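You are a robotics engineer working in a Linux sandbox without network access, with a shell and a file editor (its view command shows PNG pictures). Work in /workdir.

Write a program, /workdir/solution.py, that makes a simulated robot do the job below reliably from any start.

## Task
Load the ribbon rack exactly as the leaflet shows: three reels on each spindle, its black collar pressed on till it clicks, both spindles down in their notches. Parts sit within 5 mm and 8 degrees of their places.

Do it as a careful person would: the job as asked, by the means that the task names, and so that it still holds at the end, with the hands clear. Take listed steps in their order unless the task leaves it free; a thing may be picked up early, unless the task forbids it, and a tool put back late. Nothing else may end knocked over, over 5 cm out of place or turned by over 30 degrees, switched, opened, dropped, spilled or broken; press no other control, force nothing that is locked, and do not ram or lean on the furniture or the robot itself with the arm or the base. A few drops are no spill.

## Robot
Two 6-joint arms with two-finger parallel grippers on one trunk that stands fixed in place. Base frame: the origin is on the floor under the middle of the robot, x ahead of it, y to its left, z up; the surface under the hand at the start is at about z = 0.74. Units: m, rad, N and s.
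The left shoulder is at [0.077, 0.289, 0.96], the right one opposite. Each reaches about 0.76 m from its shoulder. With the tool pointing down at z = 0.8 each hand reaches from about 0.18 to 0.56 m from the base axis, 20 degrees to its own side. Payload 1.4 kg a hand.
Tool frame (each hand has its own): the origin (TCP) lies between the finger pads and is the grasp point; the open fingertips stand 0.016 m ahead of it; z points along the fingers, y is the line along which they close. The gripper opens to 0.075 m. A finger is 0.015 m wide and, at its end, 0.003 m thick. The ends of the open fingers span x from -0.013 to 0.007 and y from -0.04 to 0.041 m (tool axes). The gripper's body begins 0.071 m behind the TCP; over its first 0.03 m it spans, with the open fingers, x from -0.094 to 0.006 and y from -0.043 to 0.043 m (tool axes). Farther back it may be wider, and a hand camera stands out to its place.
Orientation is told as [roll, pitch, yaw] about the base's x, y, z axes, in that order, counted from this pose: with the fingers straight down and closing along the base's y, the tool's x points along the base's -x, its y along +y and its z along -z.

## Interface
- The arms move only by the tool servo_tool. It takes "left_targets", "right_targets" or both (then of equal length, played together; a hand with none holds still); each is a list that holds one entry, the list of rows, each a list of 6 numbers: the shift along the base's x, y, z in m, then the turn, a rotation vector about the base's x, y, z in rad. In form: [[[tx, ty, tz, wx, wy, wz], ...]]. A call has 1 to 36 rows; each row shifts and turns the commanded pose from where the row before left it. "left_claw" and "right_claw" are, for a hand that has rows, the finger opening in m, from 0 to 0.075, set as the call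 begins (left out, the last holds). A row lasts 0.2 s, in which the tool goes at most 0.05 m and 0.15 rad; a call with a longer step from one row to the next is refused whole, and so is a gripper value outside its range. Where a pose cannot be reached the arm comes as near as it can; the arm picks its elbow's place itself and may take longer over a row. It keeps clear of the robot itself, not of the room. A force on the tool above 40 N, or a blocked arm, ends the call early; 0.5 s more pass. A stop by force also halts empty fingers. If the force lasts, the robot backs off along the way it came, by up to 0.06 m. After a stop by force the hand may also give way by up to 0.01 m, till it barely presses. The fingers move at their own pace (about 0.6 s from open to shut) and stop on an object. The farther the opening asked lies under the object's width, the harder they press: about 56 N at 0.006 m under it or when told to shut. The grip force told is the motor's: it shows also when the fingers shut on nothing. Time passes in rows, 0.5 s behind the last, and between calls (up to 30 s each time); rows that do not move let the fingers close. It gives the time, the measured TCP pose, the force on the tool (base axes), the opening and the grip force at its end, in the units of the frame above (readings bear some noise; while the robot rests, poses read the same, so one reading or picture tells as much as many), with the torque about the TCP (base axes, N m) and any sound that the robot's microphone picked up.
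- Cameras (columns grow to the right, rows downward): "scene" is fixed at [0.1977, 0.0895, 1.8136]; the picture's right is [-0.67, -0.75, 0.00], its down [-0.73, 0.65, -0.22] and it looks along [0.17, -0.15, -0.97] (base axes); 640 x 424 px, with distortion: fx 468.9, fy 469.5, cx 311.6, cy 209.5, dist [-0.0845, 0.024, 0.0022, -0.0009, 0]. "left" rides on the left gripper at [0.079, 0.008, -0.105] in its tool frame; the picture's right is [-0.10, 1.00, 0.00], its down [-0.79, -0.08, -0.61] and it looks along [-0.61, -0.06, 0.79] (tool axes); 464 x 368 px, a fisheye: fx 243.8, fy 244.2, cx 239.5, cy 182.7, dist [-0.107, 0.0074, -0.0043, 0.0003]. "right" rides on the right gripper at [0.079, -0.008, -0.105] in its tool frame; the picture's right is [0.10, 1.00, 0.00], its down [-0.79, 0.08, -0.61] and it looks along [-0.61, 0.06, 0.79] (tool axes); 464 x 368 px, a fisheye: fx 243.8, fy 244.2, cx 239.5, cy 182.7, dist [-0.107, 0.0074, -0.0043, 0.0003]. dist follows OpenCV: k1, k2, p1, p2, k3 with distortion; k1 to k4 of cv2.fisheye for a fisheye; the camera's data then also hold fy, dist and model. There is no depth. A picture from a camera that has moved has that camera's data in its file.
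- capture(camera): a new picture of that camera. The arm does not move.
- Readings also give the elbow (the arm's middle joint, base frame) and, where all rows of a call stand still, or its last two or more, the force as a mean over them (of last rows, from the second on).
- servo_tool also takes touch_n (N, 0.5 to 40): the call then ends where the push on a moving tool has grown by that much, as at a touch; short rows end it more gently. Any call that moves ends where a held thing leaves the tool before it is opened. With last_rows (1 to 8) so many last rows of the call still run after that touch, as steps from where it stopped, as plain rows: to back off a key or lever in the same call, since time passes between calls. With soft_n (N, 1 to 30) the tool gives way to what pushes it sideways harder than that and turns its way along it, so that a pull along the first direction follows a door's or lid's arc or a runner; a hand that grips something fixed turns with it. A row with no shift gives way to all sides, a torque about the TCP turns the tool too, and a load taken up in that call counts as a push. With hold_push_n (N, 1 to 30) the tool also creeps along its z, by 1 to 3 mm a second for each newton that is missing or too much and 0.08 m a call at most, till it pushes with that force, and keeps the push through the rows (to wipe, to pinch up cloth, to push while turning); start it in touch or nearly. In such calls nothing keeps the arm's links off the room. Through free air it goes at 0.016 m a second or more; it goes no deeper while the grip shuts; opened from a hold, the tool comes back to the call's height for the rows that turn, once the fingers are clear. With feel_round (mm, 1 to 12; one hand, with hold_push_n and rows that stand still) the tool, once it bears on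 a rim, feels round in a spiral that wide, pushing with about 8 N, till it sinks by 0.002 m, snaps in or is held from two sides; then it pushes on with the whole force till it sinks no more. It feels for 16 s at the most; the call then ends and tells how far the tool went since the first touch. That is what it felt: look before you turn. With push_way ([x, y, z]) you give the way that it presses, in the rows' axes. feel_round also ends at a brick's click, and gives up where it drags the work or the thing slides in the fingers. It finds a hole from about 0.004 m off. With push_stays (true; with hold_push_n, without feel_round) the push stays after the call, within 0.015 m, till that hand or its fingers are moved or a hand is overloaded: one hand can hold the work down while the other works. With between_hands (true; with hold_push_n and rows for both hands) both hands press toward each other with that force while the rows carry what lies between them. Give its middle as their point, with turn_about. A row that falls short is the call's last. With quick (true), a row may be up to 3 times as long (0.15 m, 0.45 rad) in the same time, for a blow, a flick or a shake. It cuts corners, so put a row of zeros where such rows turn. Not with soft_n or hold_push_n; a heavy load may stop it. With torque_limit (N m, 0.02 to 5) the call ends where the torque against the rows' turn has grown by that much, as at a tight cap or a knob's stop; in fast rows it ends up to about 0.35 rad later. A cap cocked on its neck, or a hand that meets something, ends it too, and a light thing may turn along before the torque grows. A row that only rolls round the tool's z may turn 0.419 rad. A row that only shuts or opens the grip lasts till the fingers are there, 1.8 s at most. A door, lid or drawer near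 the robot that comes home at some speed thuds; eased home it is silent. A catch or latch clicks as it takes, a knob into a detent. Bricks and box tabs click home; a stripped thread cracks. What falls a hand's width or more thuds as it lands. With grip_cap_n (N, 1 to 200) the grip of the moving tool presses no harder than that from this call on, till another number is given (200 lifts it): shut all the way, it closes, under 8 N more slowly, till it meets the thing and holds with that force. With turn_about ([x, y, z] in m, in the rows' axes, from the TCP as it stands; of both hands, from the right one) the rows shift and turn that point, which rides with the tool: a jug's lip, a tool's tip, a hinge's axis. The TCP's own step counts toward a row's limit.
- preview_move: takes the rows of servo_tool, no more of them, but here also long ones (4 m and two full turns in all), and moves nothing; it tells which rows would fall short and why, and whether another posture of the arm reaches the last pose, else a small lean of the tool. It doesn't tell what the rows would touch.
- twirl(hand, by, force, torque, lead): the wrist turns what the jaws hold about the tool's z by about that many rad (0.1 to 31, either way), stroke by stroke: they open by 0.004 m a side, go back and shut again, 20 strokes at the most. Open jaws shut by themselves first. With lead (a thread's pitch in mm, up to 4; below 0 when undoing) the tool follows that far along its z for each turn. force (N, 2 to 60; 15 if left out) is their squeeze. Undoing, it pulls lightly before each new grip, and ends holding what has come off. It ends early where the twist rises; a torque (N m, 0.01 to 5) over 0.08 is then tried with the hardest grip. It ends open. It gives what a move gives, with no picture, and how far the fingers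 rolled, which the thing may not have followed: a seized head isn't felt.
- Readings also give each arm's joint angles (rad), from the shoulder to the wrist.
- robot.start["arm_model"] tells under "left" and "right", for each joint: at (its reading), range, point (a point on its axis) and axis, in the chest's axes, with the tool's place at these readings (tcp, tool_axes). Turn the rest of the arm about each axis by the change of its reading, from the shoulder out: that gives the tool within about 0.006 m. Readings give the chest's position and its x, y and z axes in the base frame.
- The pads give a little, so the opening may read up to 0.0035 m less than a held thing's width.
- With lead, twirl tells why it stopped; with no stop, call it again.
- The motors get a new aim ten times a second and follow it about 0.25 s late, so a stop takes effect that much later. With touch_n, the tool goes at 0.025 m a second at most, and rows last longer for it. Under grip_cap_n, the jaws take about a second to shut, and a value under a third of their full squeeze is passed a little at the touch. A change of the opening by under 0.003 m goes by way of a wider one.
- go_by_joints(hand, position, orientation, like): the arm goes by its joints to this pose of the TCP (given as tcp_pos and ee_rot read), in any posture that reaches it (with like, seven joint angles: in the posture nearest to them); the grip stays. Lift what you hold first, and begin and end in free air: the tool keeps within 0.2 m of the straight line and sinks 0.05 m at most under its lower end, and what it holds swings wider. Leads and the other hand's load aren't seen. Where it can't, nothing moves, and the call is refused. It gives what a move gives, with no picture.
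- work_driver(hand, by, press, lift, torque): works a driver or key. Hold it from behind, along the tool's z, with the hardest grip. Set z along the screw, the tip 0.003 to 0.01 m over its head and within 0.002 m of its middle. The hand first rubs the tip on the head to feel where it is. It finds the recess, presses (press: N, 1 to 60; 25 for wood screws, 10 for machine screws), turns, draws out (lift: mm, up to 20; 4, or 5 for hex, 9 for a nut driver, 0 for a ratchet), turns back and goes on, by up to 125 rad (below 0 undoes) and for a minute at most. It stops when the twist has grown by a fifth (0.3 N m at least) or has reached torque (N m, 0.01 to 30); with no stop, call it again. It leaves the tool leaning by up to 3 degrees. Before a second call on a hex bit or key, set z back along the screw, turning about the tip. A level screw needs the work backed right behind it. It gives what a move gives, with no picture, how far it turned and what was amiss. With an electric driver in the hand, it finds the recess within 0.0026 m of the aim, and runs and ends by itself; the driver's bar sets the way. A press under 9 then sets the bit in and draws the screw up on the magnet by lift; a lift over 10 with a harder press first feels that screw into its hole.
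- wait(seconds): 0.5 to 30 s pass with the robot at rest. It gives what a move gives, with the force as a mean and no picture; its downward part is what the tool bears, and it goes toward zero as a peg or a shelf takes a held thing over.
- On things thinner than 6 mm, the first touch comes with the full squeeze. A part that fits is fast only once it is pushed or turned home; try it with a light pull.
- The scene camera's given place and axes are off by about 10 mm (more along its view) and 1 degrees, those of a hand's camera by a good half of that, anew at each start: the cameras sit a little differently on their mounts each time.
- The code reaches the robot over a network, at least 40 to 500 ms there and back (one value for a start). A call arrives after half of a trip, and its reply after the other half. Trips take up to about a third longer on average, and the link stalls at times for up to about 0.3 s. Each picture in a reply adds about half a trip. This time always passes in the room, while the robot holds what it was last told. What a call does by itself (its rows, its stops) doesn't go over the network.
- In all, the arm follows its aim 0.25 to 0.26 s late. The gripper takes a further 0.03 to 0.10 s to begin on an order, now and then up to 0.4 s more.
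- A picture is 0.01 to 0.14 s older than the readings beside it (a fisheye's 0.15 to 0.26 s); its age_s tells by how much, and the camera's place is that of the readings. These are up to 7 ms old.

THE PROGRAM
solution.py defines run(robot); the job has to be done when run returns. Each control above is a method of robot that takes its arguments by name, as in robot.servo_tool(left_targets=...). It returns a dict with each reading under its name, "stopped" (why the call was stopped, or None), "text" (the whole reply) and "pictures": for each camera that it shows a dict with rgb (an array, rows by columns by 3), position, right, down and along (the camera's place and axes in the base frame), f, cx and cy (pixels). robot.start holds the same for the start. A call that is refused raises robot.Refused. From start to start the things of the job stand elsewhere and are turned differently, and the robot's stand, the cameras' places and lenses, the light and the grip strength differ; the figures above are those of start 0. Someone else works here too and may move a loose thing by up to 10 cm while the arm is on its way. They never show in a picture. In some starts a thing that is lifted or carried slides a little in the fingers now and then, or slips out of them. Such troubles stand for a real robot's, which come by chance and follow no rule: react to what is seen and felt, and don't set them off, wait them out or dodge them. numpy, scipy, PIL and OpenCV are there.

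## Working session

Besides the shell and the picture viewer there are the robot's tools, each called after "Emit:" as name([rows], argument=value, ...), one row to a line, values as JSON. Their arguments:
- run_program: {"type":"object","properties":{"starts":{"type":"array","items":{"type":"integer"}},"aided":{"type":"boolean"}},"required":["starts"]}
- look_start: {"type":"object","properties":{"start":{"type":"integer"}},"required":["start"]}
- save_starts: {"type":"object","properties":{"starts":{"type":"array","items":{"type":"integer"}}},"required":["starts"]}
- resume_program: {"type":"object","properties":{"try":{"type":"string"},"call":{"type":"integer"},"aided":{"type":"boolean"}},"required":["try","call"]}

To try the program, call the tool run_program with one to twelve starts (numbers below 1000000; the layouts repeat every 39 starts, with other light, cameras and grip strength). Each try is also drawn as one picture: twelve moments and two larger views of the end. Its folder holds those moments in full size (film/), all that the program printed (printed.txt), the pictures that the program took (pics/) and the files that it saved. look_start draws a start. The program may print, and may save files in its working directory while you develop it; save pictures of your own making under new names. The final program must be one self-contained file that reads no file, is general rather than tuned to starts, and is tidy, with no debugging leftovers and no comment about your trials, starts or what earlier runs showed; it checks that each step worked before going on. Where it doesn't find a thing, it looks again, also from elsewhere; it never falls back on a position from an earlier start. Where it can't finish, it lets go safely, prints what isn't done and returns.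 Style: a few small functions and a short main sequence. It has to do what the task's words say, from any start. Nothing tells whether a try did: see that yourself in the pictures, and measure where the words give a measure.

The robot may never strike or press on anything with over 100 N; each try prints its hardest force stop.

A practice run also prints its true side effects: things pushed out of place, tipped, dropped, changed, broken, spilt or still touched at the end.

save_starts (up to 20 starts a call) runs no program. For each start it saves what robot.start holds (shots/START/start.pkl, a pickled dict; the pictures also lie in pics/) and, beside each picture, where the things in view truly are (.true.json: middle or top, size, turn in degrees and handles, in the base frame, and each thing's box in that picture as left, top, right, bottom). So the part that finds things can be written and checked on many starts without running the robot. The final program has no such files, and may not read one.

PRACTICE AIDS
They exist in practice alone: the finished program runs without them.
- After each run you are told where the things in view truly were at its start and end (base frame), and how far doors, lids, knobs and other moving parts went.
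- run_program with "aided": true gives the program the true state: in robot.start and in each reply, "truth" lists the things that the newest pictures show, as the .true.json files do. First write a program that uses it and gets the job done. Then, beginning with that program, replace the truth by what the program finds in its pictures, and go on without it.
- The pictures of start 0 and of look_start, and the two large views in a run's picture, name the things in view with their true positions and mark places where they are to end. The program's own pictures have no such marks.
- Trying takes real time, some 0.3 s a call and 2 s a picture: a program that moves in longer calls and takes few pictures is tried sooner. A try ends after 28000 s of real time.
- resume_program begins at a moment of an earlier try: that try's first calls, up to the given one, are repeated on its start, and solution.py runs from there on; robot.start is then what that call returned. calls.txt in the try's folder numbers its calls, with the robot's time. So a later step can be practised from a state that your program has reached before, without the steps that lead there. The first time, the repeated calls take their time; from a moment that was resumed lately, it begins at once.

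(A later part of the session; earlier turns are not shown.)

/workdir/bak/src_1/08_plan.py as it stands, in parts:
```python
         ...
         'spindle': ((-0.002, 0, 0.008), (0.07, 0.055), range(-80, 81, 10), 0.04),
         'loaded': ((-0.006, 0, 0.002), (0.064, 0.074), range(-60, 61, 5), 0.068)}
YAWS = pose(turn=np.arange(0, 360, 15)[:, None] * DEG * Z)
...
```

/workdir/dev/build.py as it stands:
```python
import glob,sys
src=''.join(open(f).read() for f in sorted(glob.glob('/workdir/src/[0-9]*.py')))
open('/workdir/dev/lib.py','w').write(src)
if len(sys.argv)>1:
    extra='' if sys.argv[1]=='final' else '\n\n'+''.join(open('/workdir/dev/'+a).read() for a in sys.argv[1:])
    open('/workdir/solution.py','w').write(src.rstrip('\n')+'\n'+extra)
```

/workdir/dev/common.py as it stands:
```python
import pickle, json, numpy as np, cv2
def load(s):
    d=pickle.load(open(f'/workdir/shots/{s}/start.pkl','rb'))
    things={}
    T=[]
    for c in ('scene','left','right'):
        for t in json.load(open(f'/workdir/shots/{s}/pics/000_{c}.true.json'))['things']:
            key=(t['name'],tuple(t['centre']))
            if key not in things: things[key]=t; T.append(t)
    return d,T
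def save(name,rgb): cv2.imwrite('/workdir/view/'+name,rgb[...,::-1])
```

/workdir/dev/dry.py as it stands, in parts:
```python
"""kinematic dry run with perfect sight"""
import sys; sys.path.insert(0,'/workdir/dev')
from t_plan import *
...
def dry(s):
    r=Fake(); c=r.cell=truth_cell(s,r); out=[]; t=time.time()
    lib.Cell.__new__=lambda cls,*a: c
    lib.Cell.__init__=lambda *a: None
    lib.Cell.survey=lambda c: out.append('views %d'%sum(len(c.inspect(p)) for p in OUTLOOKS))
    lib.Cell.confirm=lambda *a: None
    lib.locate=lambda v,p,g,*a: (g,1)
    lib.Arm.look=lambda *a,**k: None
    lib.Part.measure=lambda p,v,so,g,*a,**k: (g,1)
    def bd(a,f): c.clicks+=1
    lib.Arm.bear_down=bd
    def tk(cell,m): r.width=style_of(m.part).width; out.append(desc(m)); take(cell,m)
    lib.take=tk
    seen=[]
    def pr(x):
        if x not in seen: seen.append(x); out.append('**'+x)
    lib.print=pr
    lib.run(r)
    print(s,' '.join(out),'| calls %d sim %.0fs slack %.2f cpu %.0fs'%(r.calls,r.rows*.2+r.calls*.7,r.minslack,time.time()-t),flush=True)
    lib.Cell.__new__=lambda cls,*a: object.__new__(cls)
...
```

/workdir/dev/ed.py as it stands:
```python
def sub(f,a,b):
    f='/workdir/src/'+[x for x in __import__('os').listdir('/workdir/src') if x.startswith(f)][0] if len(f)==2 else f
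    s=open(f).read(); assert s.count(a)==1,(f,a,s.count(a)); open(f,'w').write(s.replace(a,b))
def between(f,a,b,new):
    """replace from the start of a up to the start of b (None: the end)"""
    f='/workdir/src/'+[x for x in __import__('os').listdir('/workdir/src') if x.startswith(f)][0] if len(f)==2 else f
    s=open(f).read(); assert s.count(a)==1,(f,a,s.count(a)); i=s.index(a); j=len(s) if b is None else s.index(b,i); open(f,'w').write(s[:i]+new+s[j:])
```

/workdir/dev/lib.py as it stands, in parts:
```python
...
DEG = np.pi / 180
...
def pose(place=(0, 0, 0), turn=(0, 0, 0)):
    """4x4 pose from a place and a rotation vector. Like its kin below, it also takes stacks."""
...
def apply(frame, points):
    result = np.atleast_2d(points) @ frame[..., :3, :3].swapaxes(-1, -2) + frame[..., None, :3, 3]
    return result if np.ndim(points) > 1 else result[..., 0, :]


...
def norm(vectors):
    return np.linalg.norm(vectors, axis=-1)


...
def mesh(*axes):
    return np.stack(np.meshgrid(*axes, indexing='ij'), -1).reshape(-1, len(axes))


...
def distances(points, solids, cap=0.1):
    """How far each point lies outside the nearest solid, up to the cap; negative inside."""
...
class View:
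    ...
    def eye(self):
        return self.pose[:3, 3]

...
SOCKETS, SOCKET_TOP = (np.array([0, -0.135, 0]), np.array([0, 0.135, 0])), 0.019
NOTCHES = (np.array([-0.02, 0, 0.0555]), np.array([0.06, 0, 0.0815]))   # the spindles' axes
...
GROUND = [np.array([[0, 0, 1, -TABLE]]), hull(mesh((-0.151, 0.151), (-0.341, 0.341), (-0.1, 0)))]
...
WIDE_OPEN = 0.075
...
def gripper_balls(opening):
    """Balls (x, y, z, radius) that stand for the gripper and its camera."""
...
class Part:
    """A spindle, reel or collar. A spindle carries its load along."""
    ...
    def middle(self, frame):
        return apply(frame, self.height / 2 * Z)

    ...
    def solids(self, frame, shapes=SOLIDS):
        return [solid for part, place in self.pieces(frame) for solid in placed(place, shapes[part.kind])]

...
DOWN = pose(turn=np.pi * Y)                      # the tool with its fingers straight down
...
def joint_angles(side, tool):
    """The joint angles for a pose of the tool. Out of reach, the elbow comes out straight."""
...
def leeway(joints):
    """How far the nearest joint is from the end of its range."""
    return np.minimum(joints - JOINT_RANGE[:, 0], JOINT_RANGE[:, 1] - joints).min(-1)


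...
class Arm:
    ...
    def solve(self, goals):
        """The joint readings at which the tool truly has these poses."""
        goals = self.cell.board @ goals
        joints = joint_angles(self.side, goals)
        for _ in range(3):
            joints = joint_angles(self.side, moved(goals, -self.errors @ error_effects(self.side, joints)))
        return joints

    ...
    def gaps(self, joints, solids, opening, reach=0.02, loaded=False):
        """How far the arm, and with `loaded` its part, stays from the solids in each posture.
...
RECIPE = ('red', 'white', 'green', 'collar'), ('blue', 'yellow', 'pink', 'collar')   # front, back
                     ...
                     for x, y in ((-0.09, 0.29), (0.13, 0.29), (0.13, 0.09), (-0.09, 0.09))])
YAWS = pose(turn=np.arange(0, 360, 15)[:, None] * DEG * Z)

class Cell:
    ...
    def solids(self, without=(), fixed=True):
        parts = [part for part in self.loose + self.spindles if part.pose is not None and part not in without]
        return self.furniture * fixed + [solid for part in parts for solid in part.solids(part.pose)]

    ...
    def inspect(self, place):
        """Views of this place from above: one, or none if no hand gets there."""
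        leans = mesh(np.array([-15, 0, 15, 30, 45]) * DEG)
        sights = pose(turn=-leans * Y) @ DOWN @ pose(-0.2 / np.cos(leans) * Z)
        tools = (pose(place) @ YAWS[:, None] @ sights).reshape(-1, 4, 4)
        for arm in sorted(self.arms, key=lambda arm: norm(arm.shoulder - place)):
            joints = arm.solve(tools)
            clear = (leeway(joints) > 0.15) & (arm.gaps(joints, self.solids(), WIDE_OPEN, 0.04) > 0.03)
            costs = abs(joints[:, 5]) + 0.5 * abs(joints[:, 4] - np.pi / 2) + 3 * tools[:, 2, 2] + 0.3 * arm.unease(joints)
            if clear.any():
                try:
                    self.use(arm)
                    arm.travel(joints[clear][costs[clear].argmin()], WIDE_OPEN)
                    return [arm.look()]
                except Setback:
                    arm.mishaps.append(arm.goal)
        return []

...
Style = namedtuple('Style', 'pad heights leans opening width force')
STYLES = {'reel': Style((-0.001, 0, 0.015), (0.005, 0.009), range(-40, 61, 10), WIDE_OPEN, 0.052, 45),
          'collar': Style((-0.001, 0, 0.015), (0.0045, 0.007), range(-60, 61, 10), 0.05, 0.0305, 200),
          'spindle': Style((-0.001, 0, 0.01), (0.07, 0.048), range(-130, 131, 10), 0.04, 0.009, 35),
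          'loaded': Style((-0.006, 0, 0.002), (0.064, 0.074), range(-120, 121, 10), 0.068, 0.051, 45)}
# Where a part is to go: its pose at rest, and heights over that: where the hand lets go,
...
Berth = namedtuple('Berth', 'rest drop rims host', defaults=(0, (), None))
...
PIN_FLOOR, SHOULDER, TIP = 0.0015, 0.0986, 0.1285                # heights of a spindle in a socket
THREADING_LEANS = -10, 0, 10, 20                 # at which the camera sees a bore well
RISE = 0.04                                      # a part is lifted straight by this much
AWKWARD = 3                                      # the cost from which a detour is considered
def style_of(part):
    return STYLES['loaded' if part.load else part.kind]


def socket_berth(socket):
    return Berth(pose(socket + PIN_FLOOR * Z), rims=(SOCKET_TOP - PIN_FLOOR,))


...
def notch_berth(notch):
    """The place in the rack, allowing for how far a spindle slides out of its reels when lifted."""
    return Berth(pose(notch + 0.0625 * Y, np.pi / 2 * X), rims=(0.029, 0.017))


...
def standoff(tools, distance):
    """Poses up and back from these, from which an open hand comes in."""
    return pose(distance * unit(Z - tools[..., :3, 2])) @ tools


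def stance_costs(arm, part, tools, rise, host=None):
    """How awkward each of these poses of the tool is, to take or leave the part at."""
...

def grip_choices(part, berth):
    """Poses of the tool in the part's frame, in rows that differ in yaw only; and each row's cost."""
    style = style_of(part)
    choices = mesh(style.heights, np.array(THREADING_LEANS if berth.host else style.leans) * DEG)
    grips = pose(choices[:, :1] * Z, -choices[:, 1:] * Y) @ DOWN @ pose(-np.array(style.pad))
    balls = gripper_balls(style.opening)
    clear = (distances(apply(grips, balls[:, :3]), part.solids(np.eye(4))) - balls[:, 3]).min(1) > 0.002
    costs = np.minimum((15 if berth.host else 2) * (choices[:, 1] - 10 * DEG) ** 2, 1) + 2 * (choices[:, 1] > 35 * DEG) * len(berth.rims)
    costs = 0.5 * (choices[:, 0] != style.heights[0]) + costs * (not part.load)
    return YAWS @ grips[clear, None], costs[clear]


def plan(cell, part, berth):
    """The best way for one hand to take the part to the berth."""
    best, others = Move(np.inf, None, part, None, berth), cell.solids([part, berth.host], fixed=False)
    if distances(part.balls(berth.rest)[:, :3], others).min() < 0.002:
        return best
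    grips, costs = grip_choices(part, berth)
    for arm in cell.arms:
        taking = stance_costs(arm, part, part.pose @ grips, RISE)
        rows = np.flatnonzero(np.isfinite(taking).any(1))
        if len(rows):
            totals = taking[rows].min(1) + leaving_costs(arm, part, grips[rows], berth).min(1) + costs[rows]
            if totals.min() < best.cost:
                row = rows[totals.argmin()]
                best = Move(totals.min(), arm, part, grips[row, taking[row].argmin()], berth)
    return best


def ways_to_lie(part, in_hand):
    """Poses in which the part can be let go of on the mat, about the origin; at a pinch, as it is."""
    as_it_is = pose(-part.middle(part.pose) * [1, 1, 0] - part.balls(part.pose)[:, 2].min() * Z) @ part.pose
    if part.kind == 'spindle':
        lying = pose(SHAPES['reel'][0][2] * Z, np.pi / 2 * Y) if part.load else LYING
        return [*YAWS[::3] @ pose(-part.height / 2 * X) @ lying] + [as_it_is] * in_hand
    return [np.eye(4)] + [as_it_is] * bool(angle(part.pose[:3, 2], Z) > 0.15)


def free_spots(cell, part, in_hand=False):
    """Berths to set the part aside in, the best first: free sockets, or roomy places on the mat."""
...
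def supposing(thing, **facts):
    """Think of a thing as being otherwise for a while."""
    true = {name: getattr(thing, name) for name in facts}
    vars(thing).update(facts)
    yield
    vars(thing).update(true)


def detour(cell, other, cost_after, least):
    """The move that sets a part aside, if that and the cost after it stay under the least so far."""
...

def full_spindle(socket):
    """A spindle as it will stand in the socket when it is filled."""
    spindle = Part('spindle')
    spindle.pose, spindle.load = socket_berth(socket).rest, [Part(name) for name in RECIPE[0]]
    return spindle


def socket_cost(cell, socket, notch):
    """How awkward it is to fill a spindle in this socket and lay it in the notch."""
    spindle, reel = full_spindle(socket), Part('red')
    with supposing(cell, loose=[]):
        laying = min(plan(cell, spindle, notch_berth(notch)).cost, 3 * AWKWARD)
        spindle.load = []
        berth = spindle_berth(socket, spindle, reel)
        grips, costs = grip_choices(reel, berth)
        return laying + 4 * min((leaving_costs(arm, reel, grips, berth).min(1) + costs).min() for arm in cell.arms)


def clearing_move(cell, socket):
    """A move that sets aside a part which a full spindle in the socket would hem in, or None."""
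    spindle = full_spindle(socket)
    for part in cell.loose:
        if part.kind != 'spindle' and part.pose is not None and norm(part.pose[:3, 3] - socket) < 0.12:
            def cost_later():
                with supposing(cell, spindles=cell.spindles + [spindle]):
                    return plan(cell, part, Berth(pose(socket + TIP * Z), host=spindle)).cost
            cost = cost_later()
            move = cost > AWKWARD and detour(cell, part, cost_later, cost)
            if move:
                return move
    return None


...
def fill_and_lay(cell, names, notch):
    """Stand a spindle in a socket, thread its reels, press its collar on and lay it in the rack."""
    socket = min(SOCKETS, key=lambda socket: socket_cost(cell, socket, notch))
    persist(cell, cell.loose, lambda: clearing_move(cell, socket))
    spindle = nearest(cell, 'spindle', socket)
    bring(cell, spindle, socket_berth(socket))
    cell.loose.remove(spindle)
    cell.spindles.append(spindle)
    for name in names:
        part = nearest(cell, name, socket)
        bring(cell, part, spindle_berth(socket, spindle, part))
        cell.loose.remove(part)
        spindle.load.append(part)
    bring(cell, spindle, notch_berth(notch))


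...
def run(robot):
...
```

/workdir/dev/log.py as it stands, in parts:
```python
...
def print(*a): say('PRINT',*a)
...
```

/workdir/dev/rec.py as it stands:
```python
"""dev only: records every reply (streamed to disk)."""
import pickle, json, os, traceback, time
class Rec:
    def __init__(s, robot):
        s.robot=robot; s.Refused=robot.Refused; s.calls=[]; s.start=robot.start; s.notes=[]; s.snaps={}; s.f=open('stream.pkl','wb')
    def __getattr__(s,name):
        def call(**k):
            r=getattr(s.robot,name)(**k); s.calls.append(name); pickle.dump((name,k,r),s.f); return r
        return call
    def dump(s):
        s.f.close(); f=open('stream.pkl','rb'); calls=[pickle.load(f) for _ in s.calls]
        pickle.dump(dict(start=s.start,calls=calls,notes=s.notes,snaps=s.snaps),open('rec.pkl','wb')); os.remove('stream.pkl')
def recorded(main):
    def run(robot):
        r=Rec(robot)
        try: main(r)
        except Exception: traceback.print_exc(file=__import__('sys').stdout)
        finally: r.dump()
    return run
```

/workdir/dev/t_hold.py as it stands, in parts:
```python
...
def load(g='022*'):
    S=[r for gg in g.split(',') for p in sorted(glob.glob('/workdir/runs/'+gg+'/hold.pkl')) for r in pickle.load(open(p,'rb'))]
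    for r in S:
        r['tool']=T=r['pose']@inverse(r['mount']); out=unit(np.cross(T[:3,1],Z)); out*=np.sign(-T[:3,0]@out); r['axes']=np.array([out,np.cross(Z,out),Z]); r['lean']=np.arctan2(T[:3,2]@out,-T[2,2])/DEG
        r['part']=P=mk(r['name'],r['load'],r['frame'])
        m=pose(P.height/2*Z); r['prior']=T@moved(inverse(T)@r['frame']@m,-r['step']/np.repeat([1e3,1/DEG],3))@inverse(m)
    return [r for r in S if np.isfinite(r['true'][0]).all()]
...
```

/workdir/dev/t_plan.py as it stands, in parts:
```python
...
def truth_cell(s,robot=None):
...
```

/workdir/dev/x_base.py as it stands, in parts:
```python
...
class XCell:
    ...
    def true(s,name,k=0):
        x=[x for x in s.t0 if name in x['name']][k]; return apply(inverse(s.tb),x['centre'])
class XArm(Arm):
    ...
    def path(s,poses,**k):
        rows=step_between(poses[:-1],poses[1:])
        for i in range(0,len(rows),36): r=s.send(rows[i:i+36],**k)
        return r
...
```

View /workdir/view/m.png

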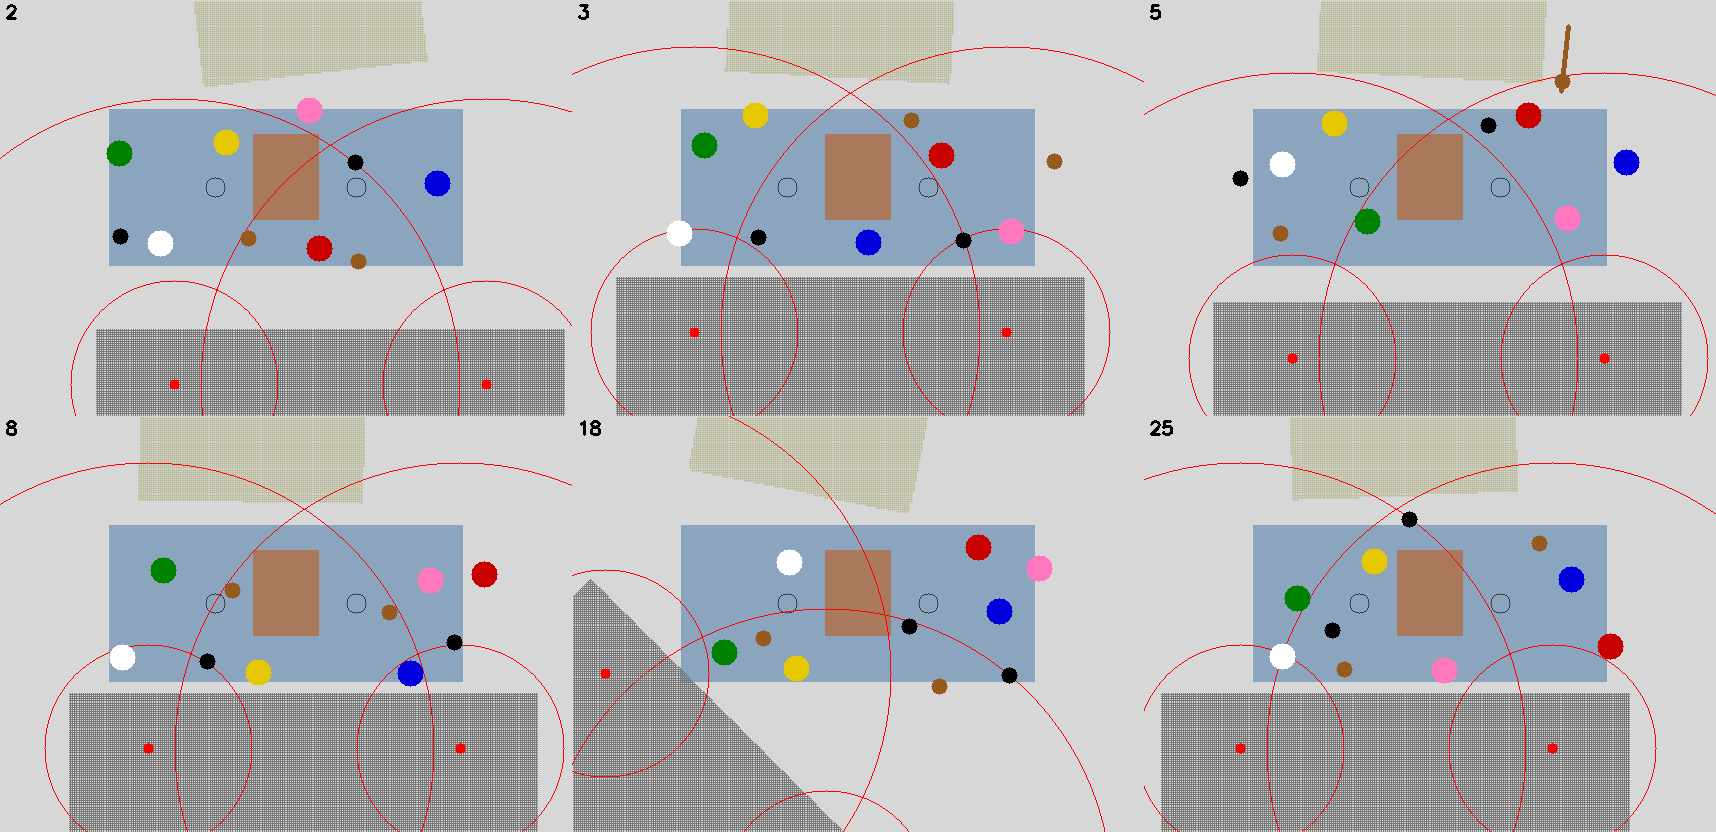

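```bash
cd /workdir && sed -i 's/    lib.Arm.look=lambda \*a,\*\*k: None/    lib.Arm.look=lambda *a,**k: None\n    lib.measure_hold=lambda *a: True/' dev/dry.py && cat > dev/x_hard.py <<'E'
from t_plan import *
np.set_printoptions(precision=2)
def detail(c,p,leans,heights,top=3,yawstep=5):
    st=style_of(p); ch=mesh(heights,np.array(leans)*DEG,np.arange(0,360,yawstep)*DEG)
    grips=pose(turn=ch[:,2:]*Z)@pose(ch[:,:1]*Z,-ch[:,1:2]*Y)@DOWN@pose(-np.array(st.pad)); T=p.pose@grips
    balls=gripper_balls(st.opening); clear=(distances(apply(grips,balls[:,:3]),p.solids(np.eye(4)))-balls[:,3]).min(1)>.002
    for a in c.arms:
        J=a.solve(np.array([T,standoff(T,.025),standoff(T,.055),pose(RISE*Z)@T])); sl=leeway(J).min(0)
        floor=a.gaps(J[0],GROUND,st.opening); around=c.solids(without=[p])
        gap=np.r_[a.gaps(np.vstack(J[:3]),around,st.opening),a.gaps(np.vstack(J[::3]),around,st.width)].reshape(5,-1).min(0)
        sc=np.min([sl/.1,gap/.004,(floor+.001)/.002],0)-9*~clear; cost=stance_costs(a,p,T,RISE)+1e3*~clear
        key=np.minimum(cost,999)-sc*.01
        if sc.max()>-2:
          for k in np.argsort(key)[:top]: print('   ',a.name,'dist %.3f'%norm((p.middle(p.pose)-a.shoulder)[:2]),'h %.0f lean %.0f yaw %.0f'%(ch[k,0]*1e3,*(ch[k,1:]/DEG)),'cost %.1f slack %.2f gap %.1f floor %.1f'%(cost[k],sl[k],gap[k]*1e3,floor[k]*1e3),J[0,k])
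for s,n in eval(sys.argv[1]):
    c=truth_cell(s); p=max([p for p in c.loose if p.name==n],key=lambda p:p.pose[0,3]); print(s,n,p.pose[:3,3]*1e3,p.pose[:3,2])
    hs=style_of(p).heights+((.013,) if p.kind=='reel' else (.035,.024,.012) if p.kind=='spindle' else ())
    for loaded in (0,1)[:2 if s not in(5,18) else 1]:
        if loaded: f=full_spindle(SOCKETS[0]); f.pose=notch_berth(NOTCHES[0]).rest; c.spindles=[f]; print('  loaded')
        detail(c,p,range(-130,131,5) if p.kind=='spindle' else range(-50,66,5),hs,2)
E
time python3 dev/x_hard.py "[(2,'pink'),(3,'blue'),(8,'yellow'),(25,'pink'),(25,'collar'),(5,'spindle'),(18,'red'),(18,'pink'),(18,'blue')]"
```

```text
2 pink [148. -46.   0.] [0. 0. 1.]
    left dist 0.589 h 13 lean 30 yaw 345 cost 2.4 slack 0.46 gap 5.7 floor 8.6 [0.48 1.12 0.97 0.54 1.68 0.19]
    left dist 0.589 h 13 lean 30 yaw 340 cost 2.7 slack 0.47 gap 4.4 floor 8.6 [0.47 1.12 0.98 0.52 1.63 0.1 ]
    right dist 0.627 h 13 lean 50 yaw 70 cost 9.5 slack 0.57 gap 2.2 floor 5.5 [ 0.45  1.16  1.04  0.23  1.   -0.56]
    right dist 0.627 h 13 lean 50 yaw 75 cost 9.6 slack 0.46 gap 2.8 floor 5.5 [ 0.43  1.21  0.93  0.34  0.94 -0.66]
  loaded
    left dist 0.589 h 9 lean 25 yaw 335 cost 3.6 slack 0.15 gap 10.5 floor 5.1 [0.46 1.25 0.71 0.75 1.58 0.02]
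    left dist 0.589 h 13 lean 25 yaw 335 cost 3.7 slack 0.14 gap 11.0 floor 9.1 [0.46 1.24 0.7  0.76 1.58 0.02]
    right dist 0.627 h 13 lean 50 yaw 70 cost 9.5 slack 0.57 gap 2.2 floor 5.5 [ 0.45  1.16  1.04  0.23  1.   -0.56]
    right dist 0.627 h 13 lean 50 yaw 75 cost 9.6 slack 0.46 gap 2.8 floor 5.5 [ 0.43  1.21  0.93  0.34  0.94 -0.66]
3 blue [-107.  -21.    0.] [0. 0. 1.]
    left dist 0.378 h 13 lean -10 yaw 340 cost 1.5 slack 0.39 gap 8.1 floor 8.1 [0.98 0.88 1.43 0.97 1.47 0.62]
    left dist 0.378 h 13 lean -10 yaw 345 cost 1.7 slack 0.42 gap 7.3 floor 8.1 [0.97 0.87 1.46 0.95 1.46 0.7 ]
    right dist 0.316 h 13 lean -10 yaw 45 cost 1.6 slack 0.49 gap 7.6 floor 8.1 [0.95 0.74 1.71 0.87 1.54 0.16]
    right dist 0.316 h 13 lean -10 yaw 340 cost 1.6 slack 0.70 gap 8.1 floor 8.1 [0.78 0.58 2.   0.64 1.41 1.12]
  loaded
    left dist 0.378 h 13 lean -5 yaw 280 cost 8.8 slack 0.45 gap 3.5 floor 3.5 [ 1.14  0.85  1.46  0.92  1.59 -0.26]
    left dist 0.378 h 9 lean -10 yaw 275 cost 8.9 slack 0.33 gap 3.0 floor 3.4 [ 1.16  0.94  1.33  1.03  1.63 -0.32]
    right dist 0.316 h 9 lean -5 yaw 90 cost 9.1 slack 0.64 gap 2.7 floor 2.7 [ 1.08  0.64  1.87  0.71  1.61 -0.49]
    right dist 0.316 h 13 lean -5 yaw 90 cost 9.1 slack 0.63 gap 2.7 floor 2.7 [ 1.08  0.64  1.86  0.72  1.61 -0.49]
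8 yellow [-133.   53.    0.] [0. 0. 1.]
    left dist 0.258 h 13 lean -10 yaw 355 cost 1.5 slack 0.68 gap 8.1 floor 8.1 [0.78 0.51 2.12 0.65 1.46 0.69]
    left dist 0.258 h 13 lean -10 yaw 0 cost 1.5 slack 0.69 gap 8.1 floor 8.1 [0.77 0.49 2.15 0.63 1.45 0.76]
    right dist 0.415 h 13 lean -10 yaw 5 cost 1.6 slack 0.39 gap 8.1 floor 8.1 [1.06 0.93 1.33 0.98 1.43 0.97]
    right dist 0.415 h 13 lean -10 yaw 0 cost 1.6 slack 0.42 gap 8.1 floor 8.1 [1.05 0.91 1.37 0.94 1.42 1.05]
  loaded
    left dist 0.258 h 13 lean -30 yaw 50 cost 1.8 slack 0.67 gap 7.7 floor 9.0 [0.46 0.49 2.39 0.39 1.06 1.3 ]
    left dist 0.258 h 13 lean -25 yaw 50 cost 2.1 slack 0.64 gap 6.5 floor 6.5 [0.51 0.44 2.41 0.38 1.14 1.36]
    right dist 0.415 h 13 lean -5 yaw 30 cost 9.2 slack 0.37 gap 2.5 floor 2.5 [1.13 0.95 1.26 1.   1.52 0.6 ]
    right dist 0.415 h 13 lean -5 yaw 345 cost 9.3 slack 0.56 gap 2.5 floor 2.5 [1.07 0.8  1.55 0.81 1.49 1.33]
25 pink [-129.  -27.    0.] [0. 0. 1.]
    left dist 0.420 h 13 lean -10 yaw 350 cost 1.6 slack 0.33 gap 8.1 floor 8.1 [1.07 0.98 1.24 1.03 1.44 0.88]
    left dist 0.420 h 13 lean -10 yaw 345 cost 1.6 slack 0.30 gap 8.1 floor 8.1 [1.08 1.   1.19 1.06 1.44 0.81]
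    right dist 0.257 h 13 lean -10 yaw 35 cost 1.5 slack 0.61 gap 8.1 floor 8.1 [0.87 0.56 2.03 0.72 1.53 0.25]
    right dist 0.257 h 13 lean -10 yaw 350 cost 1.6 slack 0.72 gap 8.1 floor 8.1 [0.72 0.46 2.2  0.59 1.44 0.88]
  loaded
    left dist 0.420 h 13 lean -5 yaw 10 cost inf slack 0.52 gap -0.7 floor 2.5 [1.07 0.84 1.48 0.85 1.49 1.24]
    left dist 0.420 h 13 lean -10 yaw 315 cost inf slack 0.13 gap -1.1 floor 2.8 [1.14 1.12 0.96 1.22 1.51 0.35]
    right dist 0.257 h 13 lean -30 yaw 300 cost 9.3 slack 0.55 gap 2.7 floor 3.8 [0.42 0.44 2.5  0.26 1.05 1.46]
    right dist 0.257 h 9 lean -40 yaw 295 cost 9.5 slack 0.52 gap 2.3 floor 3.6 [0.33 0.56 2.53 0.15 0.88 1.43]
25 collar [161.    39.    -3.91] [0.34 0.   0.94]
    left dist 0.550 h 7 lean 45 yaw 330 cost 0.2 slack 0.81 gap 16.0 floor 2.8 [0.59 0.98 1.29 0.36 1.46 0.16]
    left dist 0.550 h 7 lean 50 yaw 330 cost 0.5 slack 0.97 gap 14.1 floor 2.3 [0.59 0.92 1.45 0.18 1.48 0.17]
    right dist 0.521 h 7 lean 40 yaw 15 cost 0.2 slack 0.79 gap 16.6 floor 1.4 [0.54 0.96 1.28 0.52 1.6  0.3 ]
    right dist 0.521 h 7 lean 40 yaw 20 cost 0.6 slack 0.81 gap 12.7 floor 2.1 [0.52 0.95 1.3  0.49 1.54 0.22]
  loaded
    left dist 0.550 h 7 lean 45 yaw 330 cost 0.2 slack 0.81 gap 16.0 floor 2.8 [0.59 0.98 1.29 0.36 1.46 0.16]
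    left dist 0.550 h 7 lean 50 yaw 330 cost 0.5 slack 0.97 gap 14.1 floor 2.3 [0.59 0.92 1.45 0.18 1.48 0.17]
    right dist 0.521 h 7 lean 40 yaw 15 cost 0.2 slack 0.79 gap 16.6 floor 1.4 [0.54 0.96 1.28 0.52 1.6  0.3 ]
    right dist 0.521 h 7 lean 40 yaw 20 cost 0.6 slack 0.81 gap 12.7 floor 2.1 [0.52 0.95 1.3  0.49 1.54 0.22]
5 spindle [ 183.28 -252.41    9.41] [ 0.99 -0.1  -0.12]
    right dist 0.581 h 24 lean 120 yaw 15 cost 0.4 slack 0.76 gap 14.6 floor 1.8 [0.08 1.   1.25 0.44 1.42 0.3 ]
    right dist 0.581 h 24 lean 125 yaw 15 cost 0.4 slack 0.92 gap 14.6 floor 1.5 [0.08 0.94 1.41 0.26 1.45 0.32]
18 red [ 106.97 -231.22    0.  ] [0. 0. 1.]
18 pink [  67.38 -348.6    -2.25] [ 0.   -0.25  0.97]
18 blue [ -16.77 -271.53    0.  ] [0. 0. 1.]
    right dist 0.637 h 13 lean 45 yaw 340 cost 0.2 slack 0.62 gap 20.0 floor 7.3 [ 0.2   1.12  1.1   0.15  1.4  -0.17]
    right dist 0.637 h 9 lean 45 yaw 340 cost 0.2 slack 0.62 gap 20.0 floor 3.3 [ 0.2   1.13  1.1   0.14  1.4  -0.17]
real	5m7.031s
user	5m38.501s
sys	0m29.652s
```

```bash
cd /workdir && cat > dev/x_18.py <<'E'
from t_plan import *
np.set_printoptions(precision=3)
c=truth_cell(18); print([a.shoulder for a in c.arms], c.board)
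for p in c.loose: print(p.name,p.pose[:3,3],[round(norm((p.pose[:3,3]-a.shoulder)[:2]),3) for a in c.arms])
a=c.arms[1]
for lean in range(30,95,10):
  for flip in (0,1):
    out=[]
    for z in (.013,.03,.06):
        d=np.arange(.5,.85,.002); T=pose(np.c_[.06+d,-.3+0*d,.749+z+0*d])@pose(turn=-lean*DEG*Y)@DOWN@pose(turn=flip*np.pi/2*Z)@pose(-np.array([-.001,0,.015]))
        J=joint_angles(-1,T); ok=leeway(J)>.02; out.append(d[ok].max() if ok.any() else 0)
    b=gripper_balls(.075); P=apply(T[0],b[:,:3]); print(lean,flip,np.array(out),'lowest under pad %.0f'%(((P[:,2]-b[:,3]).min()-.749-z)*1e3),J[ok][-1] if ok.any() else '')
E
python3 dev/x_18.py; ls shots/18 shots/18/pics 2>/dev/null | head -20
```

```text
[array([-0.136,  0.485,  0.   ]), array([-0.56 ,  0.061,  0.   ])] [[ 0.707 -0.707  0.     0.499]
 [ 0.707  0.707  0.     0.053]
 [ 0.     0.     1.     0.749]
 [ 0.     0.     0.     1.   ]]
spindle [-0.068  0.182  0.   ] [np.float64(0.31), np.float64(0.507)]
red [ 0.107 -0.231  0.   ] [np.float64(0.756), np.float64(0.728)]
white [0.079 0.131 0.   ] [np.float64(0.414), np.float64(0.642)]
green [-0.095  0.257  0.   ] [np.float64(0.231), np.float64(0.505)]
spindle [-0.161 -0.157 -0.009] [np.float64(0.643), np.float64(0.454)]
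blue [-0.017 -0.272  0.   ] [np.float64(0.766), np.float64(0.637)]
yellow [-0.126  0.117  0.   ] [np.float64(0.368), np.float64(0.438)]
pink [ 0.067 -0.349 -0.002] [np.float64(0.858), np.float64(0.749)]
collar [-0.046 -0.1    0.   ] [np.float64(0.592), np.float64(0.539)]
collar [-0.14  -0.291  0.   ] [np.float64(0.776), np.float64(0.548)]
30 0 [0.62  0.618 0.614] lowest under pad -4 [0.    1.263 0.501 0.853 1.571 0.   ]
30 1 [0.658 0.656 0.652] lowest under pad -21 [-0.076  1.293  0.528  0.799  1.533  1.505]
40 0 [0.662 0.662 0.658] lowest under pad -5 [0.    1.303 0.498 0.642 1.571 0.   ]
40 1 [0.694 0.694 0.692] lowest under pad -27 [-0.075  1.351  0.511  0.583  1.523  1.514]
50 0 [0.7   0.7   0.698] lowest under pad -8 [0.    1.358 0.492 0.419 1.571 0.   ]
50 1 [0.724 0.726 0.726] lowest under pad -31 [-0.073  1.423  0.49   0.357  1.515  1.524]
60 0 [0.73  0.732 0.732] lowest under pad -33 [0.    1.427 0.478 0.189 1.571 0.   ]
60 1 [0.746 0.748 0.75 ] lowest under pad -35 [-0.072  1.477  0.525  0.094  1.508  1.535]
70 0 [0.752 0.754 0.756] lowest under pad -58 [ 0.     1.481  0.516 -0.078  1.571  0.   ]
70 1 [0.758 0.762 0.766] lowest under pad -38 [-0.072  1.565  0.507 -0.152  1.503  1.546]
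80 0 [0.764 0.768 0.772] lowest under pad -82 [ 0.     1.573  0.494 -0.321  1.571  0.   ]
80 1 [0.758 0.764 0.77 ] lowest under pad -49 [-0.073  1.647  0.515 -0.416  1.499  1.558]
90 0 [0.764 0.768 0.776] lowest under pad -104 [ 0.     1.661  0.49  -0.58   1.571  0.   ]
90 1 [0.746 0.752 0.762] lowest under pad -62 [-0.074  1.733  0.523 -0.685  1.497  1.571]
shots/18:
pics
start.pkl
views.pkl

shots/18/pics:
000_left.json
000_left.png
000_left.true.json
000_right.json
000_right.png
000_right.true.json
000_scene.json
000_scene.png
000_scene.true.json
```

Emit:
look_start(start=18)

```text
time: 0.0
left_tcp_pos: [0.2826, 0.1773, 1.0102]
left_ee_rot: [-0.002, 0.005, 0.0]
left_ft_force: [-0.7, 0.1, 0.3]
left_ft_torque: [-0.02, 0.01, -0.04]
left_opening: 0.0751
left_gripper_force: 0.1
left_joint angles: [0.429, 0.089, 0.0, 1.614, 1.443, 1.566, 0.429]
left_elbow: [0.0948, 0.2857, 1.2226]
right_tcp_pos: [0.306, -0.1333, 0.9783]
right_ee_rot: [0.009, -0.002, 0.001]
right_ft_force: [-0.4, -0.6, 0.1]
right_ft_torque: [0.0, -0.03, 0.03]
right_opening: 0.0749
right_gripper_force: 0.0
right_joint angles: [0.518, 0.232, 0.0, 1.571, 1.332, 1.564, 0.517]
right_elbow: [0.1288, -0.2561, 1.2149]
chest position: [0.0001, -0.0001, 0.9601]
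chest axes: [[1.0, 0.0, 0.0], [0.0, 1.0, 0.0], [0.0, 0.0, 1.0]]
pictures: runs/023_start18/pics/000_scene.png, runs/023_start18/pics/000_right.png, runs/023_start18/pics/000_left.png
```

View /workdir/runs/023_start18/pics/000_scene.png

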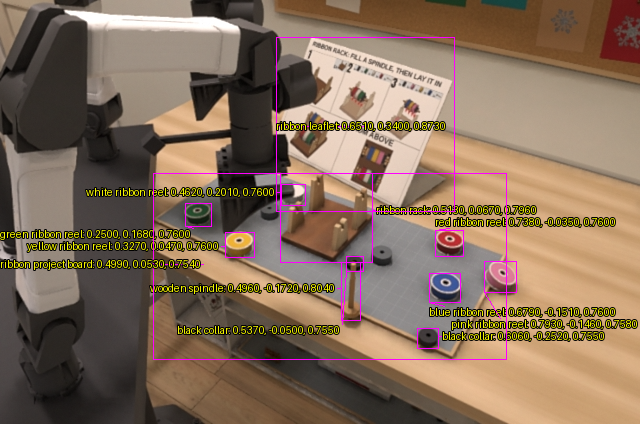

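```bash
cd /workdir && python3 -c "
import json
for t in json.load(open('shots/18/pics/000_scene.true.json'))['things']: print({k:v for k,v in t.items() if k!='box'})" | cut -c1-250
```

```text
{'name': 'wooden spindle', 'centre': [0.322, 0.134, 0.813], 'size': [0.031, 0.031, 0.128], 'yaw': 146.0, 'tilt': 0, 'foot_top_z': [0.749, 0.877]}
{'name': 'red ribbon reel', 'centre': [0.738, -0.035, 0.76], 'size': [0.054, 0.054, 0.022], 'yaw': 114.0, 'tilt': 0, 'foot_top_z': [0.749, 0.771]}
{'name': 'white ribbon reel', 'centre': [0.462, 0.201, 0.76], 'size': [0.054, 0.054, 0.022], 'yaw': -67.0, 'tilt': 0, 'foot_top_z': [0.749, 0.771]}
{'name': 'green ribbon reel', 'centre': [0.25, 0.168, 0.76], 'size': [0.054, 0.054, 0.022], 'yaw': -42.0, 'tilt': 0, 'foot_top_z': [0.749, 0.771]}
{'name': 'wooden spindle', 'centre': [0.496, -0.172, 0.804], 'size': [0.031, 0.031, 0.128], 'yaw': 135.0, 'tilt': 0, 'foot_top_z': [0.74, 0.868]}
{'name': 'blue ribbon reel', 'centre': [0.679, -0.151, 0.76], 'size': [0.054, 0.054, 0.022], 'yaw': -163.0, 'tilt': 0, 'foot_top_z': [0.749, 0.771]}
{'name': 'yellow ribbon reel', 'centre': [0.327, 0.047, 0.76], 'size': [0.054, 0.054, 0.022], 'yaw': -26.0, 'tilt': 0, 'foot_top_z': [0.749, 0.771]}
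{'name': 'pink ribbon reel', 'centre': [0.793, -0.146, 0.758], 'size': [0.054, 0.054, 0.022], 'yaw': -146.0, 'tilt': 16, 'foot_top_z': [0.739, 0.777]}
{'name': 'black collar', 'centre': [0.537, -0.05, 0.755], 'size': [0.032, 0.032, 0.012], 'yaw': 47.0, 'tilt': 0, 'foot_top_z': [0.749, 0.761]}
{'name': 'black collar', 'centre': [0.606, -0.252, 0.755], 'size': [0.032, 0.032, 0.012], 'yaw': 45.0, 'tilt': 0, 'foot_top_z': [0.749, 0.761]}
{'name': 'ribbon rack', 'centre': [0.513, 0.067, 0.796], 'size': [0.124, 0.164, 0.095], 'yaw': -45.0, 'tilt': 0, 'foot_top_z': [0.749, 0.844]}
{'name': 'ribbon project board', 'centre': [0.499, 0.053, 0.754], 'size': [0.68, 0.3, 0.028], 'yaw': -45.0, 'tilt': 0, 'foot_top_z': [0.74, 0.768]}
{'name': 'ribbon leaflet', 'centre': [0.651, 0.34, 0.873], 'size': [0.42, 0.193, 0.265], 'yaw': -57.0, 'tilt': 0, 'foot_top_z': [0.74, 1.005]}
```

```bash
cd /workdir
cat > /tmp/e.py <<'E'
import sys; sys.path.insert(0,'/workdir/dev')
from ed import *
sub('09',"(0.005, 0.009), range(-40, 61, 10), WIDE_OPEN","(0.005, 0.009, 0.013), range(-40, 51, 10), WIDE_OPEN")
sub('09',"(0.07, 0.048), range(-130","(0.07, 0.048, 0.008), range(-130")
sub('09',"    balls = gripper_balls(style.opening)\n    clear =","    balls = gripper_balls(style.width + 0.008)\n    clear =")
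sub('09',"costs = 0.5 * (choices[:, 0] != style.heights[0]) + costs * (not part.load)","costs = 0.5 * (choices[:, :1] == style.heights).argmax(1) + costs * (not part.load)")
between('09',"def full_spindle","def socket_cost",'''def full_spindle(berth):
    """A spindle as it will be in the berth when it is filled."""
    spindle = Part('spindle')
    spindle.pose, spindle.load = berth.rest, [Part(name) for name in RECIPE[0]]
    return spindle


''')
sub('09',"spindle, reel = full_spindle(socket), Part('red')","spindle, reel = full_spindle(socket_berth(socket)), Part('red')")
between('09',"def clearing_move",None,'''def clearing_move(cell, socket, notch):
    """A move that sets aside a part which a full spindle in the socket or notch would hem in, or None."""
    standing, lying = full_spindle(socket_berth(socket)), full_spindle(notch_berth(notch))
    for part in cell.loose:
        def cost_later():
            with supposing(cell, spindles=cell.spindles + [standing] + [lying] * (len(cell.spindles) == 0)):
                return plan(cell, part, Berth(pose(socket + TIP * Z), host=standing)).cost

        place = part.pose[:3, 3]
        if part.kind != 'spindle' and (norm(place - socket) < 0.12 or abs(place[1]) < 0.09):
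            cost = cost_later()
            move = cost > AWKWARD and detour(cell, part, cost_later, cost)
            if move:
                return move
    return None
''')
sub('10',"clearing_move(cell, socket))","clearing_move(cell, socket, notch))")
E
python3 /tmp/e.py && python3 dev/build.py && (python3 dev/dry.py "[2,5,3]" > /tmp/d1.txt 2>&1 &  python3 dev/dry.py "[25,8,10]" > /tmp/d2.txt 2>&1; wait); cat /tmp/d1.txt /tmp/d2.txt
```

```text
2 views 8 pin:l5.8/30 col:r3.1/10 spi:r0.0/10 red:r0.2/10 whi:l0.6/20 gre:l0.6/20 col:r0.3/10 spi:r1.1/-50 spi:l0.1/20 blu:r0.0/10 yel:l1.9/20 pin:r0.1/10 col:l0.8/20 spi:r0.9/-50 | calls 223 sim 435s slack 0.05 cpu 47s
5 views 8 spi:r6.0/120 spi:l1.8/-50 red:r0.2/10 whi:l0.6/20 gre:l0.8/20 col:r1.1/10 spi:r1.1/-40 spi:l0.3/20 blu:r0.1/10 yel:l0.5/20 pin:r0.0/10 col:l1.0/20 spi:r0.9/-50 | calls 211 sim 417s slack 0.05 cpu 39s
3 views 8 blu:l8.2/-10 spi:r0.0/10 red:r0.2/10 whi:l2.0/20 gre:l1.3/20 col:r0.6/0 spi:r1.0/-50 spi:r0.0/10 blu:l1.1/20 yel:l1.1/20 pin:r0.6/0 col:r0.6/20 spi:r0.7/-60 | calls 205 sim 392s slack 0.09 cpu 40s
25 views 8 pin:r4.6/-10 col:r4.4/40 spi:r0.0/10 red:r0.1/10 spi:l4.3/10 whi:r2.7/20 gre:l3.0/10 gre:r1.4/20 col:r1.2/10 spi:r1.0/-50 spi:r0.0/10 blu:r0.1/10 yel:r0.7/10 pin:r0.2/10 col:r0.0/10 spi:r0.8/-60 | calls 241 sim 461s slack 0.06 cpu 88s
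8 views 8 yel:r4.5/-10 spi:r0.0/10 red:r0.1/10 whi:l2.1/-10 gre:l0.5/20 col:r0.6/0 spi:r1.1/-40 spi:l0.2/20 blu:r3.6/-20 blu:r0.2/10 yel:r0.0/10 pin:r0.0/10 col:r1.6/20 spi:r0.8/-50 | calls 218 sim 410s slack 0.05 cpu 48s
10 views 8 col:r12.7/-40 spi:r0.0/10 red:r0.1/10 whi:l0.6/20 gre:l0.7/20 col:r0.1/10 spi:r1.0/-50 spi:l0.3/20 blu:r0.8/0 yel:l1.5/20 pin:r0.0/10 col:r0.0/10 spi:r0.9/-50 | calls 209 sim 400s slack 0.06 cpu 45s
```

```bash
cd /workdir && cat > /tmp/p.py <<'E'
import sys; sys.path.insert(0,'/workdir/dev')
from t_plan import *
import cProfile,pstats
c=truth_cell(10); p=[p for p in c.loose if p.name=='blue'][0]
cProfile.run('for s in list(free_spots(c,p))[:4]: plan(c,p,s)','/tmp/prof'); pstats.Stats('/tmp/prof').sort_stats('cumtime').print_stats(14)
E
python3 /tmp/p.py | cut -c1-130 | tail -22; python3 dev/map.py "[10,14,20,23,36,38]" 2>&1 | tail -1
```

```text
         241391 function calls (236679 primitive calls) in 6.304 seconds

   Ordered by: cumulative time
   List reduced from 206 to 14 due to restriction <14>

   ncalls  tottime  percall  cumtime  percall filename:lineno(function)
        1    0.000    0.000    6.304    6.304 {built-in method builtins.exec}
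        1    0.000    0.000    6.304    6.304 <string>:1(<module>)
        4    0.002    0.000    6.275    1.569 /workdir/dev/lib.py:1163(plan)
       16    0.020    0.001    6.238    0.390 /workdir/dev/lib.py:1124(stance_costs)
       48    0.020    0.000    5.579    0.116 /workdir/dev/lib.py:872(gaps)
      106    3.836    0.036    4.355    0.041 /workdir/dev/lib.py:99(distances)
        8    0.001    0.000    2.888    0.361 /workdir/dev/lib.py:1145(leaving_costs)
       96    0.110    0.001    0.663    0.007 /workdir/dev/lib.py:769(error_effects)
      192    0.297    0.002    0.652    0.003 /workdir/dev/lib.py:731(chain)
       16    0.018    0.001    0.581    0.036 /workdir/dev/lib.py:823(solve)
       48    0.013    0.000    0.435    0.009 /workdir/dev/lib.py:819(true_pose)
      270    0.409    0.002    0.416    0.002 /workdir/dev/lib.py:40(apply)
     1484    0.228    0.000    0.407    0.000 /workdir/dev/lib.py:27(pose)


FileNotFoundError: [Errno 2] No such file or directory: '/workdir/shots/20/views.pkl'
```

```bash
cd /workdir && cat > /tmp/e.py <<'E'
import sys; sys.path.insert(0,'/workdir/dev')
from ed import *
sub('08',"np.arange(0, 360, 15)","np.arange(0, 360, 7.5)")
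sub('08',"YAWS[:, None] @ sights","YAWS[::2, None] @ sights")
sub('09',"YAWS[::3] @ pose(-part.height","YAWS[::6] @ pose(-part.height")
sub('09',"range(-40, 51, 10), WIDE","range(-40, 51, 5), WIDE")
sub('09',"range(-60, 61, 10)","range(-60, 61, 5)")
sub('09',"range(-130, 131, 10)","range(-130, 131, 5)")
sub('09',"range(-120, 121, 10)","range(-120, 121, 5)")
sub('09',"THREADING_LEANS = -10, 0, 10, 20                 #","THREADING_LEANS = range(-10, 21, 5)              #")
sub('09',"def grip_choices(part, berth):","def grip_choices(part, berth, stride=2):")
sub('09',"np.array(THREADING_LEANS if berth.host else style.leans) * DEG)","np.array(THREADING_LEANS if berth.host else style.leans)[::stride] * DEG)")
sub('09',"return YAWS @ grips[clear, None], costs[clear]","return YAWS[::stride] @ grips[clear, None], costs[clear]")
sub('09','''def plan(cell, part, berth):
    """The best way for one hand to take the part to the berth."""''','''def plan(cell, part, berth, stride=2):
    """The best way for one hand to take the part to the berth; sought more finely if it is awkward."""''')
sub('09',"    grips, costs = grip_choices(part, berth)\n    for arm","    grips, costs = grip_choices(part, berth, stride)\n    for arm")
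sub('09',"""grips[row, taking[row].argmin()], berth)
    return best
""","""grips[row, taking[row].argmin()], berth)
    return plan(cell, part, berth, 1) if stride > 1 and AWKWARD < best.cost < np.inf else best
""")
E
python3 /tmp/e.py && python3 dev/build.py && grep -n "views.pkl" dev/*.py | head; cat dev/mkviews.py 2>/dev/null | head -40
```

```text
dev/dry.py:43:    if os.path.exists('/workdir/shots/%d/views.pkl'%s): dry(s)
dev/startviews.py:28:        if r: print(s,list(r['views'])); pickle.dump(r,open('/workdir/shots/%d/views.pkl'%s,'wb'))
dev/t_col.py:10:    f='/workdir/shots/%d/views.pkl'%s
dev/t_find.py:7:    f='/workdir/shots/%d/views.pkl'%s
dev/t_leaf.py:7:    f='/workdir/shots/%d/views.pkl'%s
dev/t_plan.py:7:    r=pickle.load(open('/workdir/shots/%d/views.pkl'%s,'rb')); d,T=load(s)
dev/t_plan.py:26:    if not os.path.exists('/workdir/shots/%d/views.pkl'%s): continue
dev/t_why.py:19:    c=truth_cell(s); r=pickle.load(open('/workdir/shots/%d/views.pkl'%s,'rb')); print(s,[(x[1]*1e3,x[2]) for x in r['parts'] if x[0]==n][k]); why(c,[p for p in c.loose if p.name==n][k])
```

```bash
cd /workdir && timeout 500 python3 dev/dry.py "[10]" && python3 dev/build.py log.py && cp -r src bak/src_7
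```

```text
10 views 8 col:l12.3/-45 spi:r0.0/10 red:r0.1/10 whi:l0.6/20 gre:l0.7/20 col:r0.8/0 spi:r1.0/-50 spi:l0.3/20 blu:r0.8/0 yel:l1.5/20 pin:r0.0/10 col:r0.0/10 spi:r0.8/-60 | calls 209 sim 399s slack 0.05 cpu 117s
```

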